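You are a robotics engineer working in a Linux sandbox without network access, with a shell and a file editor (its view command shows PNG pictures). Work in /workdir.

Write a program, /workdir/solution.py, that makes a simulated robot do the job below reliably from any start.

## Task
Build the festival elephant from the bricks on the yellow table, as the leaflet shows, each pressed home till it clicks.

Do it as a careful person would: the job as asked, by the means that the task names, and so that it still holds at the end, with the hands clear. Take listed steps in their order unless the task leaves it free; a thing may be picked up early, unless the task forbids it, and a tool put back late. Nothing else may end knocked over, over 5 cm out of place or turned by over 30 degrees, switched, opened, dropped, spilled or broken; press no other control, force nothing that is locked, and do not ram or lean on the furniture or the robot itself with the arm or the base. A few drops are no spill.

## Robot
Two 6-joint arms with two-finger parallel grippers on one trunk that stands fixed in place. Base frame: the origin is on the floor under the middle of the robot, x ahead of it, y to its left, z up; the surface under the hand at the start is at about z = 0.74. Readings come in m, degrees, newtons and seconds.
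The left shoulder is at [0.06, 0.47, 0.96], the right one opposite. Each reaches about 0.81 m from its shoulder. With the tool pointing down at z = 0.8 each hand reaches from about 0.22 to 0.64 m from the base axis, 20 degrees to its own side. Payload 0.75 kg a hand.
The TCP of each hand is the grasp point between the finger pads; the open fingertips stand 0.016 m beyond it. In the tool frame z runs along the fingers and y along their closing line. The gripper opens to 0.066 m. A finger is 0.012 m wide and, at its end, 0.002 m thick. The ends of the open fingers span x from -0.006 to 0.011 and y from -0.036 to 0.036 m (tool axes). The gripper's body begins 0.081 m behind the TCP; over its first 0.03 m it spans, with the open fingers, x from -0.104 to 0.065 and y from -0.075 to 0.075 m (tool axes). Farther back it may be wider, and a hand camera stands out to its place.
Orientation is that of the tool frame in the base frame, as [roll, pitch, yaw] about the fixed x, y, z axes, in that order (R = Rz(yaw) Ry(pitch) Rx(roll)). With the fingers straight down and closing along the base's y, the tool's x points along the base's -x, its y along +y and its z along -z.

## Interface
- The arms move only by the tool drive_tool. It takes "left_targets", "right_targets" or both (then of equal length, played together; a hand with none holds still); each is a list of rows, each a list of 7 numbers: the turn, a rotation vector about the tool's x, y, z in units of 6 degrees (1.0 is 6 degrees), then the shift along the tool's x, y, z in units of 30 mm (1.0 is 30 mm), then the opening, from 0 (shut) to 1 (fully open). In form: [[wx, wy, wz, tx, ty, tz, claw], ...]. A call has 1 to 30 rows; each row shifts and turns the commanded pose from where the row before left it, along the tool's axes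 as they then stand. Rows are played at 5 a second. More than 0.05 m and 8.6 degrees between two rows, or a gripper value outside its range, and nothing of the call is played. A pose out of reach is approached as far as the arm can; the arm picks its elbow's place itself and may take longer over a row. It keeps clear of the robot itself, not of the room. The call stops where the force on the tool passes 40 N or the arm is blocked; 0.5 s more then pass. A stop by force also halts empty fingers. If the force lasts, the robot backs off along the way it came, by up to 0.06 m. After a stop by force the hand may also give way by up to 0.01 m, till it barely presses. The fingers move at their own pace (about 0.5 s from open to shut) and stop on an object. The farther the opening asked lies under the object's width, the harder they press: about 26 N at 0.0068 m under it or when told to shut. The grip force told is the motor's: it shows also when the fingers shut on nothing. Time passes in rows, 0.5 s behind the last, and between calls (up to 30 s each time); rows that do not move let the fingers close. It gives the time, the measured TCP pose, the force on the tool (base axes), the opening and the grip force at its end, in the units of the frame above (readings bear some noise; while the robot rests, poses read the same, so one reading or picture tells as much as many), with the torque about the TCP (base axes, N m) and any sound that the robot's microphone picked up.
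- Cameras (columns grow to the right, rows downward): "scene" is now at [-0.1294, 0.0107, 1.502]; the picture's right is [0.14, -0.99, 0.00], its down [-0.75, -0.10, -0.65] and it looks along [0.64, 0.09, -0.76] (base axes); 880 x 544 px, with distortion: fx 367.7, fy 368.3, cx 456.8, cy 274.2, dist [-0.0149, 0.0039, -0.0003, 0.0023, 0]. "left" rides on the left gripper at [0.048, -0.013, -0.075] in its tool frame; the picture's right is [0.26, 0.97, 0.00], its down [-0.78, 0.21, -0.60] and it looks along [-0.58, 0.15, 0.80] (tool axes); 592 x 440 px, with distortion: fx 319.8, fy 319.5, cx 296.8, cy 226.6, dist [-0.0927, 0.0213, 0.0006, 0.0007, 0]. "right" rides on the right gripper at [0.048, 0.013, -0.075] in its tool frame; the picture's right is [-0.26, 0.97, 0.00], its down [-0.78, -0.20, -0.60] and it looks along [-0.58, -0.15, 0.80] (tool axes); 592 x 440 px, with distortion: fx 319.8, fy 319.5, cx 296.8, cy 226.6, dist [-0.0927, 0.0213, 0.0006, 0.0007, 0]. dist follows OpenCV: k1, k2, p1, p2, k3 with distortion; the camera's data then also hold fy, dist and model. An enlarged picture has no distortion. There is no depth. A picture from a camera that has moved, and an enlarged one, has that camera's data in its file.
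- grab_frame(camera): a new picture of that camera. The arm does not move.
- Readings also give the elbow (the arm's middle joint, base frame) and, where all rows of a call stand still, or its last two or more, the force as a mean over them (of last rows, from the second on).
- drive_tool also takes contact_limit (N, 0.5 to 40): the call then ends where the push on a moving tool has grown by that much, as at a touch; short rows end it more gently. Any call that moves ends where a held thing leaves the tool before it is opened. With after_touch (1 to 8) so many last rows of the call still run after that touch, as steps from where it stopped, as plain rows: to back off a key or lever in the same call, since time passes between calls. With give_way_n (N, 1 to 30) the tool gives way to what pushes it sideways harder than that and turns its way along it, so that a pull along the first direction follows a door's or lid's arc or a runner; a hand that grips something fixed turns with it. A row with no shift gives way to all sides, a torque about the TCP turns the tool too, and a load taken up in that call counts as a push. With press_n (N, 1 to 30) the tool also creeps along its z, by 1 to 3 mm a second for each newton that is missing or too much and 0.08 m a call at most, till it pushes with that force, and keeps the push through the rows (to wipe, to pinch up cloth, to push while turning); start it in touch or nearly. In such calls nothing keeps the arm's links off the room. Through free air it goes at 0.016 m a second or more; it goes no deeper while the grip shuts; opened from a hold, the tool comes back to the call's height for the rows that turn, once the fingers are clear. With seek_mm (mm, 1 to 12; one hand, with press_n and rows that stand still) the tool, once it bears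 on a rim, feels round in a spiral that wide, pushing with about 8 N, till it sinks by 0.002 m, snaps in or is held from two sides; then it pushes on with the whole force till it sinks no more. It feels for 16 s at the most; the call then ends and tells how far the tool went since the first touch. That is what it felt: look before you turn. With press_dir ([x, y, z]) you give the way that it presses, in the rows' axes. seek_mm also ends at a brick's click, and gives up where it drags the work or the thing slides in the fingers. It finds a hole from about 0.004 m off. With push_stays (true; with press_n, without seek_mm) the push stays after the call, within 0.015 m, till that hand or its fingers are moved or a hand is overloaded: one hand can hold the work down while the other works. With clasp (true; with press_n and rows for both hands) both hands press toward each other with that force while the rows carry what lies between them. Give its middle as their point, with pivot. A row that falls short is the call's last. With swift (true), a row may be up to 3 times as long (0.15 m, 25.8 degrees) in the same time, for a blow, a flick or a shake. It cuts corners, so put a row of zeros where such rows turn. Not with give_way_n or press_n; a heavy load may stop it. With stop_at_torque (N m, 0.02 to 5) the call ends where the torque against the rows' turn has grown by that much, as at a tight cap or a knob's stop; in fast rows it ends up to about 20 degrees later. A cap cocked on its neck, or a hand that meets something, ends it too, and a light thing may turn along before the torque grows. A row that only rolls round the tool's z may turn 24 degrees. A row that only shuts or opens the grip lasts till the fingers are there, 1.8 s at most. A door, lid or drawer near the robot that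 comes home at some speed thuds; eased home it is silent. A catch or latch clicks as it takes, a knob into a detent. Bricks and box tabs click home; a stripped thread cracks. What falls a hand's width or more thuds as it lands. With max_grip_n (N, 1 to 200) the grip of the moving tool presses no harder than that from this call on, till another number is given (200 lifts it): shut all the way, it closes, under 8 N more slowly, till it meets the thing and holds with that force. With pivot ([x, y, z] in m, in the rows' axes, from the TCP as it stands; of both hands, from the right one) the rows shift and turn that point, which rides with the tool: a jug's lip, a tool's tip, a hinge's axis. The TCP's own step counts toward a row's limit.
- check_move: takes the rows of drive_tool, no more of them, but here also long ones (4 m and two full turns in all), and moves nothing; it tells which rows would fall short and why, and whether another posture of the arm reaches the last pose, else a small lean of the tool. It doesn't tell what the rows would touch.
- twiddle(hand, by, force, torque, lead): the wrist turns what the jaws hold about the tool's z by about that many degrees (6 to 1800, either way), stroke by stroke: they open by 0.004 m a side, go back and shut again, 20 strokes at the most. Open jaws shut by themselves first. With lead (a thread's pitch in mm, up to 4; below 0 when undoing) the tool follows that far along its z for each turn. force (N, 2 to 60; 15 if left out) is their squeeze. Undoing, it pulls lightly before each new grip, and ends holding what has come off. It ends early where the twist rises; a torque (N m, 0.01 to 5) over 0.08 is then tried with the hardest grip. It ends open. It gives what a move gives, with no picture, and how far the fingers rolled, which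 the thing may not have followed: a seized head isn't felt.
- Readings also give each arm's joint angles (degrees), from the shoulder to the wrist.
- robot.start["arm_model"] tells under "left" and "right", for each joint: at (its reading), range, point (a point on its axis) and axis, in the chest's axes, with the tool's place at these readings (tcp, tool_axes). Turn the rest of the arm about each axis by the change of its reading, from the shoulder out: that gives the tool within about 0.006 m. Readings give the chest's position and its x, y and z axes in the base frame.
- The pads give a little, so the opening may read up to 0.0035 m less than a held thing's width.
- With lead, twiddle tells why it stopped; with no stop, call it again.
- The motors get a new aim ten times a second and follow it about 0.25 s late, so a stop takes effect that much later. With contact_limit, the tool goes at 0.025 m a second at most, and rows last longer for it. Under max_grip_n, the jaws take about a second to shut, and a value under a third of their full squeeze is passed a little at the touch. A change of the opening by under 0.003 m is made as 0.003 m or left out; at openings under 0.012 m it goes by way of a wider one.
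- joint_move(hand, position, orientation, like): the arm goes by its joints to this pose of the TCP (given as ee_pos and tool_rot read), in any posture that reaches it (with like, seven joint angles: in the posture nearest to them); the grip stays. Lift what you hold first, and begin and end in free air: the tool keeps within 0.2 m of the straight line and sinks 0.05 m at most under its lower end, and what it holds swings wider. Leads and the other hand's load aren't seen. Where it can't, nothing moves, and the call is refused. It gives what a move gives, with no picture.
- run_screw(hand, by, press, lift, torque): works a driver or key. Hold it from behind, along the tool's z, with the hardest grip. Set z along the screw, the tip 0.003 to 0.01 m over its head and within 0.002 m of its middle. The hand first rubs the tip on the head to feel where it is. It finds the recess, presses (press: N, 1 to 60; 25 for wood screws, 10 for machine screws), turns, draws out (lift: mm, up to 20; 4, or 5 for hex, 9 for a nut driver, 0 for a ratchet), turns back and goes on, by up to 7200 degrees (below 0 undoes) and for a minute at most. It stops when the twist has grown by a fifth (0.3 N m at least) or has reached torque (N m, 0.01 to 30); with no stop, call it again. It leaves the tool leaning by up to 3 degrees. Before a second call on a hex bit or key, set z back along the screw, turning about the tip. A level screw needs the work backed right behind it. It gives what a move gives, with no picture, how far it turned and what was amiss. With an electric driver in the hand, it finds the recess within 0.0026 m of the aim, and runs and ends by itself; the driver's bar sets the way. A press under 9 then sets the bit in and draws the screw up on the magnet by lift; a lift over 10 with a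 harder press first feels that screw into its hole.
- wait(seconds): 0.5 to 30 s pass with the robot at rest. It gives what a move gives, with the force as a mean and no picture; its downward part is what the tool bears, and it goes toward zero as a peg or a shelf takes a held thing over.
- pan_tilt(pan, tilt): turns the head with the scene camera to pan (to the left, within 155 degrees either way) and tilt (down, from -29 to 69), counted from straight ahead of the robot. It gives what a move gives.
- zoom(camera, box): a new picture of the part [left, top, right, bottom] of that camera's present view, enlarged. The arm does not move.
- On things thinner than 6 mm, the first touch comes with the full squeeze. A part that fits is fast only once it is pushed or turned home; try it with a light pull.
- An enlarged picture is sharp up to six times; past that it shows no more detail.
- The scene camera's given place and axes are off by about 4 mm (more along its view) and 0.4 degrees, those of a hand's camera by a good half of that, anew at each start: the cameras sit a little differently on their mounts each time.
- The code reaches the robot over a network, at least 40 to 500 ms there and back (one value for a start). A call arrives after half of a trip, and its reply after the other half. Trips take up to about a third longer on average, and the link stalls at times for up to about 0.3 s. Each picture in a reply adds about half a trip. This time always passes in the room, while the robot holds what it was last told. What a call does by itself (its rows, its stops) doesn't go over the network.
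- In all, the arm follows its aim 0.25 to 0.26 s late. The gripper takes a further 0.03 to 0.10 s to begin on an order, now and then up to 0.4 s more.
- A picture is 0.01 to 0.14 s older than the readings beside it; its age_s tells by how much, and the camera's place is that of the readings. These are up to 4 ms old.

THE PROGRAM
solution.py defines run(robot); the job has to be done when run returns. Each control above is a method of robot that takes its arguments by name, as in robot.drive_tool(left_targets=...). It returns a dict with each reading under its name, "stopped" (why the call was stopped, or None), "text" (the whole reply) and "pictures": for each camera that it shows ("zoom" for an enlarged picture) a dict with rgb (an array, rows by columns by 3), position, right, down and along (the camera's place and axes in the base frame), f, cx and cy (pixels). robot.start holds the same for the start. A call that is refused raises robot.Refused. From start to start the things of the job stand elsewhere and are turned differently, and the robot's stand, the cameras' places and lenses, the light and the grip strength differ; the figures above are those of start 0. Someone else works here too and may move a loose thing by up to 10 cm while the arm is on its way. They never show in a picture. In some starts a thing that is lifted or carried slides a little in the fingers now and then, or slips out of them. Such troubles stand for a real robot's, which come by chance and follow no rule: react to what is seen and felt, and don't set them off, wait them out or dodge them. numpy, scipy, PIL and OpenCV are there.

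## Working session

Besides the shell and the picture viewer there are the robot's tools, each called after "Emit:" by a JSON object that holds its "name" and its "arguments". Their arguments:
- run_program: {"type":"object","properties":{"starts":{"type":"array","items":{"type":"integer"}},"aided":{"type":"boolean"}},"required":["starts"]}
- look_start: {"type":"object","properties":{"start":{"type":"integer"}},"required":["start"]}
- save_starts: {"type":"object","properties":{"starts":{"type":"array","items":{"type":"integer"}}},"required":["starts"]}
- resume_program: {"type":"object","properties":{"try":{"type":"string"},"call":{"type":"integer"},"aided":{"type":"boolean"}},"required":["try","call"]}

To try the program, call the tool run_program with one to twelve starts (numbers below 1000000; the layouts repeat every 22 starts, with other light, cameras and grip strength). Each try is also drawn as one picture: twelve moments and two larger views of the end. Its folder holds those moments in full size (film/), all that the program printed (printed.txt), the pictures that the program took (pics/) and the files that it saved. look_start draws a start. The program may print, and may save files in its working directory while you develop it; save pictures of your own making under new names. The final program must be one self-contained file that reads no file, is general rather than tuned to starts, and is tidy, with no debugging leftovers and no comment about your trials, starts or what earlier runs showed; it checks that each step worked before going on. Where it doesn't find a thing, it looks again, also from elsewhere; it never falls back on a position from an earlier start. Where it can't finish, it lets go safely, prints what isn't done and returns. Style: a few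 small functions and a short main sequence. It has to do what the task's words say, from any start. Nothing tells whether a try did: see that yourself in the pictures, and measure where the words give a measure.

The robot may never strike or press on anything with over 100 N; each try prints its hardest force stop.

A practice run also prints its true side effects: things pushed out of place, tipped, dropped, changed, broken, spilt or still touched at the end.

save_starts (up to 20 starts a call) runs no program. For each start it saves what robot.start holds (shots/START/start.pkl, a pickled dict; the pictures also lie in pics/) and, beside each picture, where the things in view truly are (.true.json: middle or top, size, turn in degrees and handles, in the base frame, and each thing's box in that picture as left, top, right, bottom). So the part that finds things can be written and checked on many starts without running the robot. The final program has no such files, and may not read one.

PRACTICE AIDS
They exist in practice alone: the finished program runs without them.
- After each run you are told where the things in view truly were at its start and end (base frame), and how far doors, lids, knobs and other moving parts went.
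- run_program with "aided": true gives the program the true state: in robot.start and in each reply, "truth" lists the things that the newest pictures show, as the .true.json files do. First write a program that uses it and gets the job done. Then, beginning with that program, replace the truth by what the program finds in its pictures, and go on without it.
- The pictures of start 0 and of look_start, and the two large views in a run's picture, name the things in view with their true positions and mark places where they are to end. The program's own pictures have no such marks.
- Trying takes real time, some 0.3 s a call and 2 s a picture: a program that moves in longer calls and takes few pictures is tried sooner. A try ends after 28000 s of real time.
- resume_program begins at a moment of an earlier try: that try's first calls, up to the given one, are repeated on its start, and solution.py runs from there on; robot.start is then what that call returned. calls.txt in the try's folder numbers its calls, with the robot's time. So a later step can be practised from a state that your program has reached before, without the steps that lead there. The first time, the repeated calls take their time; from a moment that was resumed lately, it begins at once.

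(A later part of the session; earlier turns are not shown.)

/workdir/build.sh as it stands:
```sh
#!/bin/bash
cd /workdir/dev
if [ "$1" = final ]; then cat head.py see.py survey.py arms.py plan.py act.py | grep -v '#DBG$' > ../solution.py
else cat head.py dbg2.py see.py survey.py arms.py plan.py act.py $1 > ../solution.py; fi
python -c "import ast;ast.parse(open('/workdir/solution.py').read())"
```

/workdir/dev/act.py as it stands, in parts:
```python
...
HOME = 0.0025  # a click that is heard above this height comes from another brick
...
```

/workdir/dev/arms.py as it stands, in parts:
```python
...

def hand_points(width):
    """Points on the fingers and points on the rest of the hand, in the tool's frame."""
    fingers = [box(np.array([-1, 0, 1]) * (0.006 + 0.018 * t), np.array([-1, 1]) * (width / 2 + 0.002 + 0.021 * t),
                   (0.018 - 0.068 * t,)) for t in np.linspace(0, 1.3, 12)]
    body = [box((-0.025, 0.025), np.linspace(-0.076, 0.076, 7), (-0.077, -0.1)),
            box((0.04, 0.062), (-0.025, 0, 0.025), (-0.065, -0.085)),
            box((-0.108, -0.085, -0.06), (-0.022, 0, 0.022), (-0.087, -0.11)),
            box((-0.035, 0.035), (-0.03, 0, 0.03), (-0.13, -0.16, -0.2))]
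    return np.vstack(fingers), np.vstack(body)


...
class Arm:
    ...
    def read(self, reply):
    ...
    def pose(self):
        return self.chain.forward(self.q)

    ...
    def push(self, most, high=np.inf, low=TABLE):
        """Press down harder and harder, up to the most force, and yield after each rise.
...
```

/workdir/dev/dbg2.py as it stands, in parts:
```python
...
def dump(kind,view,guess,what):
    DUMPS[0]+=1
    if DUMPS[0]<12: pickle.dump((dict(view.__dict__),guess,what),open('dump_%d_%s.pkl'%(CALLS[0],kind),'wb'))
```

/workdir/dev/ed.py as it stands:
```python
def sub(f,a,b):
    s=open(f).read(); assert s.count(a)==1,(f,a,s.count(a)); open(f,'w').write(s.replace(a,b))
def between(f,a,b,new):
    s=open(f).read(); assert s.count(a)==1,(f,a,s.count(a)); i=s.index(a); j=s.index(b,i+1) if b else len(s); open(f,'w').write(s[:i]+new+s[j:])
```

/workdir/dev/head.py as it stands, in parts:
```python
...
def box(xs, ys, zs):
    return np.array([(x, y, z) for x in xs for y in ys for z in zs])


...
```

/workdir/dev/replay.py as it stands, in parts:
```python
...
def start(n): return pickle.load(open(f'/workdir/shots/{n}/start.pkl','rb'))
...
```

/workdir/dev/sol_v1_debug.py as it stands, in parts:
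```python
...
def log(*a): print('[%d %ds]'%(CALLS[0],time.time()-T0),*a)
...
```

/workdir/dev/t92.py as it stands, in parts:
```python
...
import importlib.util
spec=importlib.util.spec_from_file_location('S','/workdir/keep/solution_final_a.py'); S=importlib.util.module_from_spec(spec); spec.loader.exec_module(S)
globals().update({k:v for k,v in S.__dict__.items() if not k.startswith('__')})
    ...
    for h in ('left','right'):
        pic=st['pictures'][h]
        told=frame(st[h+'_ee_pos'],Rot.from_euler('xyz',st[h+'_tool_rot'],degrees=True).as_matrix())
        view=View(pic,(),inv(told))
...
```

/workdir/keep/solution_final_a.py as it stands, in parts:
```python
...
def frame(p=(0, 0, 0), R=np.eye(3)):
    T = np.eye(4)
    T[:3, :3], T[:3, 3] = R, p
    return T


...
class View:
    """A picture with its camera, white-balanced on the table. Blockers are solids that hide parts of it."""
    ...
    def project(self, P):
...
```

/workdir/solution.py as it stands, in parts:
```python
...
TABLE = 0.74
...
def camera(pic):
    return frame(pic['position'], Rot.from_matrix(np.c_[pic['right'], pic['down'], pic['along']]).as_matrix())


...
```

```bash
cd /workdir && cat >> dev/t92.py <<'EOF'
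pickle.dump(R,open('dev/tips.pkl','wb'))
EOF
python dev/t92.py >/dev/null; cat > dev/t93.py <<'EOF'
import sys,glob,pickle,os,time
import importlib.util
spec=importlib.util.spec_from_file_location('S','/workdir/keep/solution_final_a.py'); S=importlib.util.module_from_spec(spec); spec.loader.exec_module(S)
globals().update({k:v for k,v in S.__dict__.items() if not k.startswith('__')})
from scipy.optimize import least_squares, minimize
np.set_printoptions(precision=1,suppress=True,linewidth=200)
R=pickle.load(open('dev/tips.pkl','rb'))
def get(s,h):
    st=pickle.load(open(f'shots/{s}/start.pkl','rb'))
    told=frame(st[h+'_ee_pos'],Rot.from_euler('xyz',st[h+'_tool_rot'],degrees=True).as_matrix())
    return View(st['pictures'][h],(),inv(told)),st[h+'_width']
MED=np.array([1.8,0,-1.5])
v,_=get(3320,'right'); t=(np.array([1.1,0.8,-1.5])-MED)/1000
def poly(p): return np.array([[p[0],p[1],-12],[7.8,33.5,16.5],[p[2],p[3],p[4]],[p[5],p[6],-12]])/1000
obs={-1:[(0,308),(193,185),(206,209),(155,440)],1:[(590,152),(403,133),(404,164),(540,440)]}
def res(p):
    out=[]
    for s in (-1,1):
        uv=v.project(poly(p)*(1,s,1)+t); o=np.array(obs[s],float)
        out+=list(uv[2]-o[2])
        for a,b in((0,1),(3,2)):
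            d=(o[a]-o[b])/norm(o[a]-o[b]); out.append((uv[a]-o[b])@(-d[1],d[0]))
    return out
f=least_squares(res,[12,42,-4,33,16.5,-12,33]); print(f.x,f.fun)
def edges(F): return np.vstack([np.linspace(a,b,9)[1:-1]*(1,s,1) for s in(-1,1) for a,b in zip(F,F[1:])])
def steep(view,sig):
    g=cv2.GaussianBlur(view.log.mean(-1),(0,0),sig); return np.hypot(*np.gradient(g)).astype(np.float32)
good=[r for r in R if r[3]<1.2][::3]
V=[(get(r[0],r[1])[0],(r[2]-MED)/1000) for r in good]; G=[steep(w,1.2) for w,_ in V]
def score(x):
    F=x.reshape(4,3)/1000; E=edges(F); s=0
    for (w,t),g in zip(V,G):
        uv=w.project(E+t).astype(np.float32); s+=cv2.remap(g,uv[None,:,0],uv[None,:,1],cv2.INTER_LINEAR).mean()
    return -s/len(V)+1e-4*((x-x0)**2).sum()
x0=poly(f.x).ravel()*1000; m=minimize(score,x0,method='Powell'); print(score(x0),m.fun,m.x.reshape(4,3))
print(Counter(get(r[0],r[1])[1] for r in R))
EOF
python dev/t93.py
```

```text
[ 2.8 79.9 -1.8 33.1 16.4 -7.6 33.8] [ 0.   0.2 -0.  -0.  -0.  -0.1 -0.   0. ]
-0.13169236481189728 -0.175928074798265 [[  6.   79.5 -11.4]
 [  9.1  32.3  15. ]
 [ -1.   32.5  15.4]
 [ -9.   34.3 -11.3]]
Counter({0.066: 132, 0.0659: 74, 0.0661: 26})
```

```bash
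cd /workdir && cat > dev/t94.py <<'EOF'
exec(open('dev/t93.py').read().split('v,_=get')[0])
FINGERTIP = np.array([(8, 48.8, 5.8), (9.1, 32.3, 15), (-1, 32.5, 15.4), (-9, 34.3, -11.3)]) / 1000
def tip_shift(view):
    edges = np.vstack([np.linspace(a, b, 9) * (1, s, 1) for s in (-1, 1) for a, b in zip(FINGERTIP, FINGERTIP[1:])])
    steep, shift = np.hypot(*np.gradient(view.log.mean(-1))) ** 0.5, np.zeros(3)
    for reach, blur in ((0.009, 1.5), (0.001, 0.5)):
        shifts = shift + box(*[np.linspace(-reach, reach, 19)] * 3)
        uv = view.project(edges + shifts[:, None]).astype(np.float32)
        shift = shifts[cv2.remap(cv2.GaussianBlur(steep, (0, 0), blur), uv, None, cv2.INTER_LINEAR).sum(1).argmax()]
    return shift
t0=time.time(); X=np.array([tip_shift(get(r[0],r[1])[0])*1000 for r in R]); print((time.time()-t0)/len(R))
Y=np.array([r[2]-MED for r in R]); print('median',np.median(X,0),'mean',X.mean(0),'sd',X.std(0)); print(np.percentile(X,[0,2,50,98,100],axis=0))
D=X-Y; D-=np.median(D,0); o=np.argsort(-norm(D,axis=1)); print(np.percentile(norm(D,axis=1),[50,90,95]))
tiles=[]
for i in list(o[:9])+list(np.argsort(-norm(X,axis=1))[:6]):
    print(R[i][:2],X[i],Y[i],round(R[i][3],1))
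    v=get(*R[i][:2])[0]; im=np.ascontiguousarray(v.rgb).copy()
    for s in(-1,1): cv2.polylines(im,[(v.project(FINGERTIP*(1,s,1)+X[i]/1000)*16).astype(np.int32)],False,(255,0,0),1,cv2.LINE_AA,4)
    tiles.append(im[80:330,110:490])
from PIL import Image
Image.fromarray(np.vstack([np.hstack(tiles[k:k+5]) for k in (0,5,10)])).save('pics/tips.png')
EOF
python dev/t94.py
```

```text
0.0657277158622084
median [-0.1  0.  -0.2] mean [-0.   0.1 -0.1] sd [1.9 1.5 2.3]
[[-4.8 -4.3 -6. ]
 [-3.6 -3.2 -4.9]
 [-0.1  0.  -0.2]
 [ 3.7  3.   4.4]
 [ 6.7  5.3  5.8]]
[0.5 1.3 1.8]
(287, 'right') [-1.   1.9  1.1] [-6.3 -9.  27.6] 20.8
(278, 'right') [-2.2  0.8  3.1] [ 0.5  6.5 -9.2] 11.8
(101, 'left') [ 1.6 -0.1 -2.2] [  3.1  -5.8 -14.4] 17.5
(235, 'right') [-0.2  1.1  3.7] [-0.5 -1.2 -9.1] 30.9
(275, 'right') [-1.3  0.2  1.8] [ 2.8  1.3 10.2] 35.2
(229, 'left') [-1.1 -1.3  1.8] [ 1.2 -4.6 -6. ] 3.6
(1118, 'right') [-0.8  2.1  2.7] [ 1.5  3.4 -1. ] 4.0
(228, 'left') [ 3.  -0.7 -1. ] [ 5.1 -2.8 -4.2] 1.7
(227, 'right') [-1.   2.1  2. ] [ 0.6  3.7 -1.1] 0.9
(19, 'right') [ 6.7  2.6 -0.3] [ 6.8  2.7 -0.7] 1.1
(2202, 'right') [ 3.7  0.4 -6. ] [ 3.6  0.4 -5.7] 0.1
(96, 'right') [ 6.4  1.1 -2.6] [ 6.8  1.6 -3.5] 0.0
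(1102, 'right') [-4.8  1.3  4.6] [-4.6  1.6  4.8] 0.1
(261, 'right') [-3.2  0.2  5.8] [-3.3  0.1  5.8] 0.3
(243, 'right') [ 3.7  2.  -5. ] [ 3.7  2.  -5. ] 0.7
```

View /workdir/pics/tips.png

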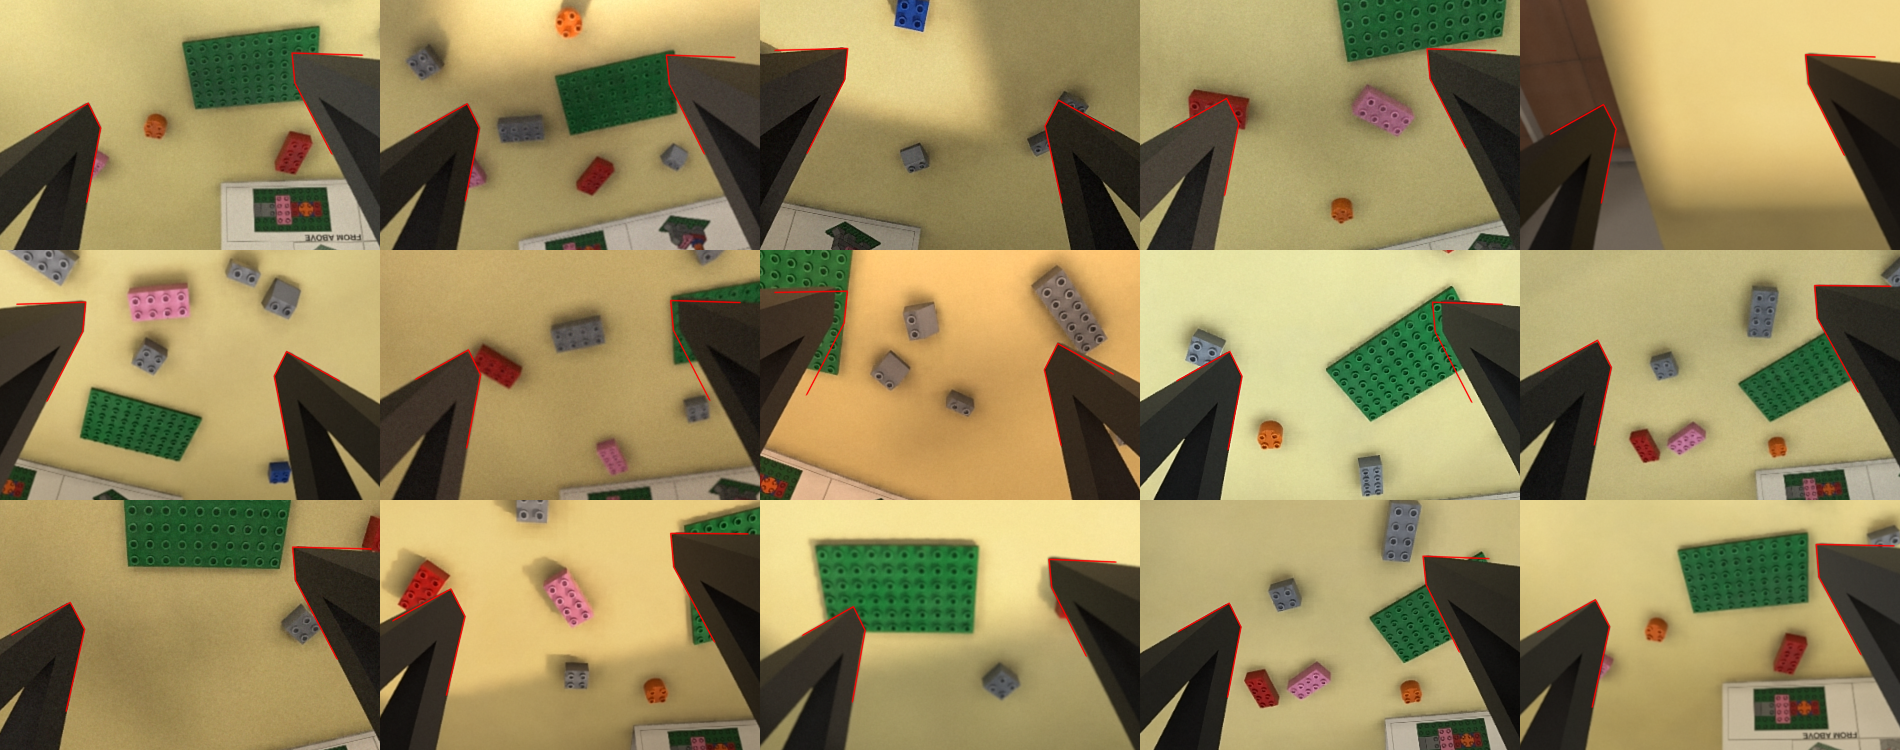

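```bash
cd /workdir && sed -i 's/np.hypot(\*np.gradient(view.log.mean(-1))) \*\* 0.5/norm(np.gradient(view.log, axis=(0, 1)), axis=(0, 3)) ** 0.5/; s/(8, 48.8, 5.8)/(8.3, 44.1, 8.4)/' dev/t94.py && python dev/t94.py; sed -n 1,12p dev/arms.py; sed -n 108,135p dev/arms.py; sed -n 203,256p dev/arms.py; sed -n 112,122p dev/act.py; sed -n 168,258p dev/act.py
```

```text
0.07244376581290672
median [-0.1  0.  -0.2] mean [ 0.   0.1 -0.1] sd [1.9 1.6 2.3]
[[-4.6 -4.3 -6. ]
 [-3.5 -3.2 -4.9]
 [-0.1  0.  -0.2]
 [ 3.9  3.2  4.5]
 [ 6.7  5.3  5.7]]
[0.5 1.2 1.6]
(287, 'right') [-0.9  1.9  1.2] [-6.3 -9.  27.6] 20.8
(278, 'right') [-2.3  0.8  3.2] [ 0.5  6.5 -9.2] 11.8
(101, 'left') [ 1.7 -0.1 -2.3] [  3.1  -5.8 -14.4] 17.5
(235, 'right') [-0.1  1.   3.2] [-0.5 -1.2 -9.1] 30.9
(275, 'right') [-1.2  0.2  1.7] [ 2.8  1.3 10.2] 35.2
(229, 'left') [-1.1 -1.2  1.9] [ 1.2 -4.6 -6. ] 3.6
(1118, 'right') [-0.7  2.1  2.7] [ 1.5  3.4 -1. ] 4.0
(253, 'right') [-0.2 -1.6  1.3] [ 0.2 -1.4 -0.1] 1.0
(93, 'left') [ 1.  -1.7  0.6] [ 2.  -2.4 -0.4] 2.6
(228, 'left') [ 5.2 -2.8 -5. ] [ 5.1 -2.8 -4.2] 1.7
(19, 'right') [ 6.7  2.6 -0.4] [ 6.8  2.7 -0.7] 1.1
(2202, 'right') [ 3.7  0.4 -6. ] [ 3.6  0.4 -5.7] 0.1
(96, 'right') [ 6.4  1.1 -2.4] [ 6.8  1.6 -3.5] 0.0
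(243, 'right') [ 3.7  2.  -5.1] [ 3.7  2.  -5. ] 0.7
(1102, 'right') [-4.6  1.3  4.6] [-4.6  1.6  4.8] 0.1


# ---------------------------------------------------------------- arms

DOWN = frame(R=np.diag([-1.0, 1.0, -1.0]))
OPEN = 0.066
JOINTS, SIX = [0, 1, 3, 4, 5, 6], np.arange(6)
# Degrees by which each joint comes to rest above its command, after turning down and after turning up.
LAG = np.array([[0.12, 1.9, 0.9, 0.2, 0.1, 0.2], [-0.12, 0.25, 0.0, -0.2, -0.1, -0.2]])
NOISE = np.array([0.012, 0.012, 0.015, 0.003, 0.003, 0.002])  # of a sighting against the survey
STIFFNESS = np.array([1.05, 4.6, 4.0, 0.7, 1.7, 0.7])  # N m per degree

        self.robot, self.hand, self.motors, self.chain = robot, hand, Chain(robot.start, hand), Chain(robot.start, hand)
        self.opening, self.lag = OPEN, LAG.copy()
        self.click = np.inf  # the tool's height at the last click, unless something has popped off since
        usual = self.motors.joints(flat(0.42, self.motors.shoulder[1] / 2, 0.8) @ DOWN)
        self.equations = [np.c_[np.diag(1 / np.radians([3, 2, 2, 6, 3, 3])), np.zeros((6, 4))],
                          np.c_[self.motors.jacobian(usual)[3:], np.eye(3), np.zeros(3)] / 0.008]
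        self.read(robot.start)
        self.aim, self.mount = self.q, inv(self.pose) @ camera(robot.start['pictures'][hand])

    def read(self, reply):
        h = self.hand
        told = frame(reply[h + '_ee_pos'], Rot.from_euler('xyz', reply[h + '_tool_rot'], degrees=True).as_matrix())
        self.q = self.motors.joints(told, np.array(reply[h + '_joint angles'])[JOINTS])
        self.width, self.force = reply[h + '_width'], np.array(reply[h + '_force'])
        heard = str(reply.get('heard'))
        self.click = np.inf if 'pop' in heard else self.pose[2, 3] if 'click' in heard else self.click
        if reply['stopped']:
            self.aim = self.q
            raise Setback(f"the {h} hand was stopped: {reply['stopped']}")

    @property
    def pose(self):
        return self.chain.forward(self.q)

    def calibrate(self, seen, known, doubt):
        """Learn from where a thing is seen and where it is known to be; returns the seen pose, corrected.

        The thing may have been moved, so a wide gap is only believed when it shows again after a new survey."""
        """Rise to this height of the tool, go over to the pose and come down on it."""
        self.glide(*[raised(P, max(0, height - P[2, 3])) for P in (self.pose, T)], T)

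    def push(self, most, high=np.inf, low=TABLE):
        """Press down harder and harder, up to the most force, and yield after each rise.

        It ends early at a click with the tool under high, and when it sinks under low, as the grip slides."""
        lead = -self.chain.jacobian(self.q)[5] / STIFFNESS
        rest = np.where([0, 1, 1, 0, 0, 0], self.q - LAG[1], self.aim)
        for force in range(7, 62, 6):
            self.command(rest + lead * force)
            log('press', force, self.force, '%.1f' % ((self.pose[2, 3] - low) * 1000))  #DBG
            if self.click < high or self.force[2] > (most if self.pose[2, 3] > low else 22):
                break
            yield force
        self.command(self.q - LAG.mean(0))

    def listen(self):
        self.read(self.robot.wait(seconds=1))

    def grip(self, opening):
        self.opening = min(opening, OPEN)
        self.drive([np.zeros(6)] * 2)

    def let_go(self, width):
        """Open a little and back off before opening wider. Fingertips that jam between studs come free as they close."""
        self.grip(width + 0.002)
        self.move(backed(self.pose, 0.008))
        for _ in range(4):
            self.grip(width + SPARE)
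            if self.width > self.opening - 0.006:
                break
            log('JAM', self.width)  #DBG
            self.grip(width + 0.0005)

    def park(self):
        q = self.chain.joints(flat(0.30, self.chain.shoulder[1], 1.05) @ DOWN)
        if abs(q - self.q).max() > 5:
            if self.pose[2, 3] < 0.92:
                self.glide(raised(self.pose, 0.94 - self.pose[2, 3]))
            self.command(q)

    def look(self):
        pic = self.robot.grab_frame(camera=self.hand)['pictures'][self.hand]
        told = camera(pic) @ inv(self.mount)
        self.q = self.motors.joints(told, self.q)
        return View(pic, finger_solids(self.pose, self.width), self.pose @ inv(told))


class Fitting:
    """Sets a held brick on its seat and presses it in."""

    def __init__(self, load, step, seat):
        self.load, self.arm, self.seat, self.aside = load, load.arm, seat, step.away * 0.007
        self.stage, self.plate, self.quality = load.table.stage, load.table.plate, 1.0
        self.found_seated = apart(load.origin, self.plate @ seat)[0] < 0.008
        self.arm.click, self.down = np.inf, TABLE  # down: the tool's height with the brick home

        return False

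    def on_studs(self, force):
        """Whether the pushed brick stands on the studs. A picture would swallow a click, so it has to be at rest first."""
        if self.height() > 0.002:
            self.arm.listen()
        if self.height() <= 0.002 or self.clicked():
            return False
        miss = norm(self.look()[:, :2], axis=1).max()
        return not self.entered() and (force > 10 or miss > 0.0008)

    def press(self):
        """Lower the brick and push; tells whether it went on its seat. If not, it is lifted off again."""
        self.arm.move(raised(self.arm.pose, min(0, 0.002 - self.height())))
        self.down = self.arm.pose[2, 3] - self.height()
        log('lowered')  #DBG
        with suppress(Setback):
            if any(map(self.on_studs, self.arm.push(30, self.down + HOME, self.down - 0.0015))):
                self.arm.move(raised(self.arm.pose, 0.01))
                return False
        return True

    def clicked(self):
        return self.arm.click < self.down + HOME

    def set_on(self):
        """Bring the brick on its seat and press it in, as far as the grip bears that."""
        if self.found_seated:
            self.look()
            self.found_seated = self.entered()
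        if not self.found_seated:
            self.load.carry_over(raised(self.plate @ self.seat, 0.05))
            self.look()
            self.arm.move(self.tool(0.017, self.aside))
            self.look()
        for k in range(10):
            if apart(self.load.grasp.hold @ self.load.held, np.eye(4))[1] > 12 or self.load.held[2, 3] > 0.031:
                raise Setback(f'the {self.load.part.name} has slid too far in the fingers')
            shift = 0.0005 * (k > 1) * np.array([np.cos(2.4 * k), np.sin(2.4 * k)])
            if (self.entered() or self.line_up(shift)) and self.press():
                return
        raise Setback(f'the {self.load.part.name} does not go on its studs')

    def check_seat(self, height):
        """See that the brick, which has been let go, sits on its seat and at most this high."""
        view, part = self.arm.look(), self.load.part
        fit = track(view, part.model, self.plate @ self.seat, 0.005, 2 * NEAR)
        view.blockers.append(hull(carry(fit.pose, part.envelope * 1.06)))
        self.plate = track(view, self.stage, self.plate, 0.005, LOOSE).pose
        off = (inv(self.plate @ self.seat) @ fit.pose)[:3, 3]
        log('seat', round(fit.quality, 2), tw(inv(self.plate @ self.seat) @ fit.pose))  #DBG
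        if fit.quality < 0.55 or norm(off[:2]) > 0.004 or off[2] > height:
            raise Setback(f'the {part.name} is not on its seat')

    def thumb(self):
        """Press the brick home with the fingertips on its studs, which bear more than the grip."""
        arm, part, self.arm.click = self.arm, self.load.part, np.inf
        log('THUMB', part.name)  #DBG
        for dx in (0, PITCH, -PITCH) if part.half[0] > 0.02 else (0, 0):
            self.check_seat(STUD)
            T = self.plate @ self.seat @ frame(part.studs.mean(0) + (dx, 0, 0.018), self.load.grasp.hold[:3, :3])
            arm.grip(0.014)
            arm.move(raised(T, 0.012))
            arm.move(T)
            with suppress(Setback):
                list(arm.push(35))
            arm.move(raised(T, 0.03))
            arm.grip(OPEN)
            if arm.click < np.inf:
                return
        self.check_seat(HOME)
        print(f'No click was heard from the {part.name}, but it is down on its seat and was pressed as hard as is safe.')


def put_on(table, step, brick, grasp, seat):
    load = Load(table, brick, grasp)
    fitting = Fitting(load, step, seat)
    try:
        fitting.set_on()
    except Setback:
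        if fitting.found_seated or load.arm.click < np.inf:
            load.release()
        elif load.holds():
            load.lay(load.origin)
        raise
    load.release()
    if not fitting.clicked():
        fitting.thumb()


def check_plate(table, arm):
```

```bash
cd /workdir && mkdir -p dev/bak13 && cp dev/{head,see,survey,arms,plan,act}.py dev/bak13/ && cd dev && python - <<'EOF'
from ed import sub
A='arms.py'
sub(A,"""STIFFNESS = np.array([1.05, 4.6, 4.0, 0.7, 1.7, 0.7])  # N m per degree
""","""STIFFNESS = np.array([1.05, 4.6, 4.0, 0.7, 1.7, 0.7])  # N m per degree
# The outline of an open fingertip as the hand's camera sees it, in the tool's frame.
FINGERTIP = np.array([(8.3, 44.1, 8.4), (9.1, 32.3, 15.0), (-1.0, 32.5, 15.4), (-9.0, 34.3, -11.3)]) / 1000
""")
sub(A,"""def hand_points(width):""","""def fingertip_shift(view):
    \"\"\"By how much the open fingertips seem shifted in a view that is given in the tool's frame.\"\"\"
    edges = np.vstack([np.linspace(a, b, 9) * (1, s, 1) for s in (-1, 1) for a, b in zip(FINGERTIP, FINGERTIP[1:])])
    steep, shift = norm(np.gradient(view.log, axis=(0, 1)), axis=(0, 3)) ** 0.5, np.zeros(3)
    for reach, blur in ((0.009, 1.5), (0.001, 0.5)):
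        shifts = shift + box(*[np.linspace(-reach, reach, 19)] * 3)
        uv = view.project(edges + shifts[:, None]).astype(np.float32)
        shift = shifts[cv2.remap(cv2.GaussianBlur(steep, (0, 0), blur), uv, None, cv2.INTER_LINEAR).sum(1).argmax()]
    return shift


def hand_points(width):""")
sub(A,"""        self.click = np.inf  # the tool's height at the last click, unless something has popped off since
""","""        self.forget_sounds()
""")
sub(A,"""        self.aim, self.mount = self.q, inv(self.pose) @ camera(robot.start['pictures'][hand])
""","""        pic = robot.start['pictures'][hand]
        self.aim, self.mount = self.q, inv(self.pose) @ camera(pic)
        self.remount = frame(-fingertip_shift(View(pic, (), inv(self.pose))))  # takes the camera to its true place
        log('MOUNT', hand, self.remount[:3, 3] * 1000)  #DBG

    def forget_sounds(self):
        self.click, self.popped = np.inf, 0  # the tool's height at a brick's click, and how many have sprung up again

    def clicked(self, high=np.inf):
        \"\"\"Whether a brick has clicked with the tool under this height, and each that popped has clicked again.\"\"\"
        return self.click < high and not self.popped
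""")
sub(A,"""        heard = str(reply.get('heard'))
        self.click = np.inf if 'pop' in heard else self.pose[2, 3] if 'click' in heard else self.click
""","""        heard = str(reply.get('heard'))
        self.popped += heard.count('pop') - heard.count('click')
        if self.popped < 0:
            self.click, self.popped = self.pose[2, 3], 0
""")
sub(A,"if self.click < high or self.force","if self.clicked(high) or self.force")
sub(A,"self.width), self.pose @ inv(told))","self.width), self.pose @ self.remount @ inv(told))")
B='act.py'
sub(B,"""        self.arm.click, self.down = np.inf, TABLE  # down: the tool's height with the brick home
""","""        self.down = TABLE  # the tool's height with the brick home
        self.arm.forget_sounds()
""")
sub(B,"return self.arm.click < self.down + HOME","return self.arm.clicked(self.down + HOME)")
sub(B,"""        arm, part, self.arm.click = self.arm, self.load.part, np.inf
""","""        arm, part = self.arm, self.load.part
        lengthwise = abs(self.seat[0, 0]) * part.half[0] > 0.02  # a brick that lies across is levered off at its ends
        arm.forget_sounds()
""")
sub(B,"if part.half[0] > 0.02 else (0, 0):","if lengthwise else (0, 0):")
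sub(B,"""                list(arm.push(35))
""","""                for _ in arm.push(35):
                    if arm.pose[2, 3] < T[2, 3] - 0.01:
                        break
""")
sub(B,"""            if arm.click < np.inf:
                return""","""            if arm.clicked():
                return""")
sub(B,"f'No click was heard from the {part.name}, but it is down on its seat and was pressed as hard as is safe.'",
      "f'The click of the {part.name} is not certain, but it is down on its seat and was pressed as hard as is safe.'")
EOF
cd .. && ./build.sh && grep -n "\.click\b" solution.py
```

```text
917:        self.click, self.popped = np.inf, 0  # the tool's height at a brick's click, and how many have sprung up again
921:        return self.click < high and not self.popped
931:            self.click, self.popped = self.pose[2, 3], 0
1492:        if fitting.found_seated or load.arm.click < np.inf:
```

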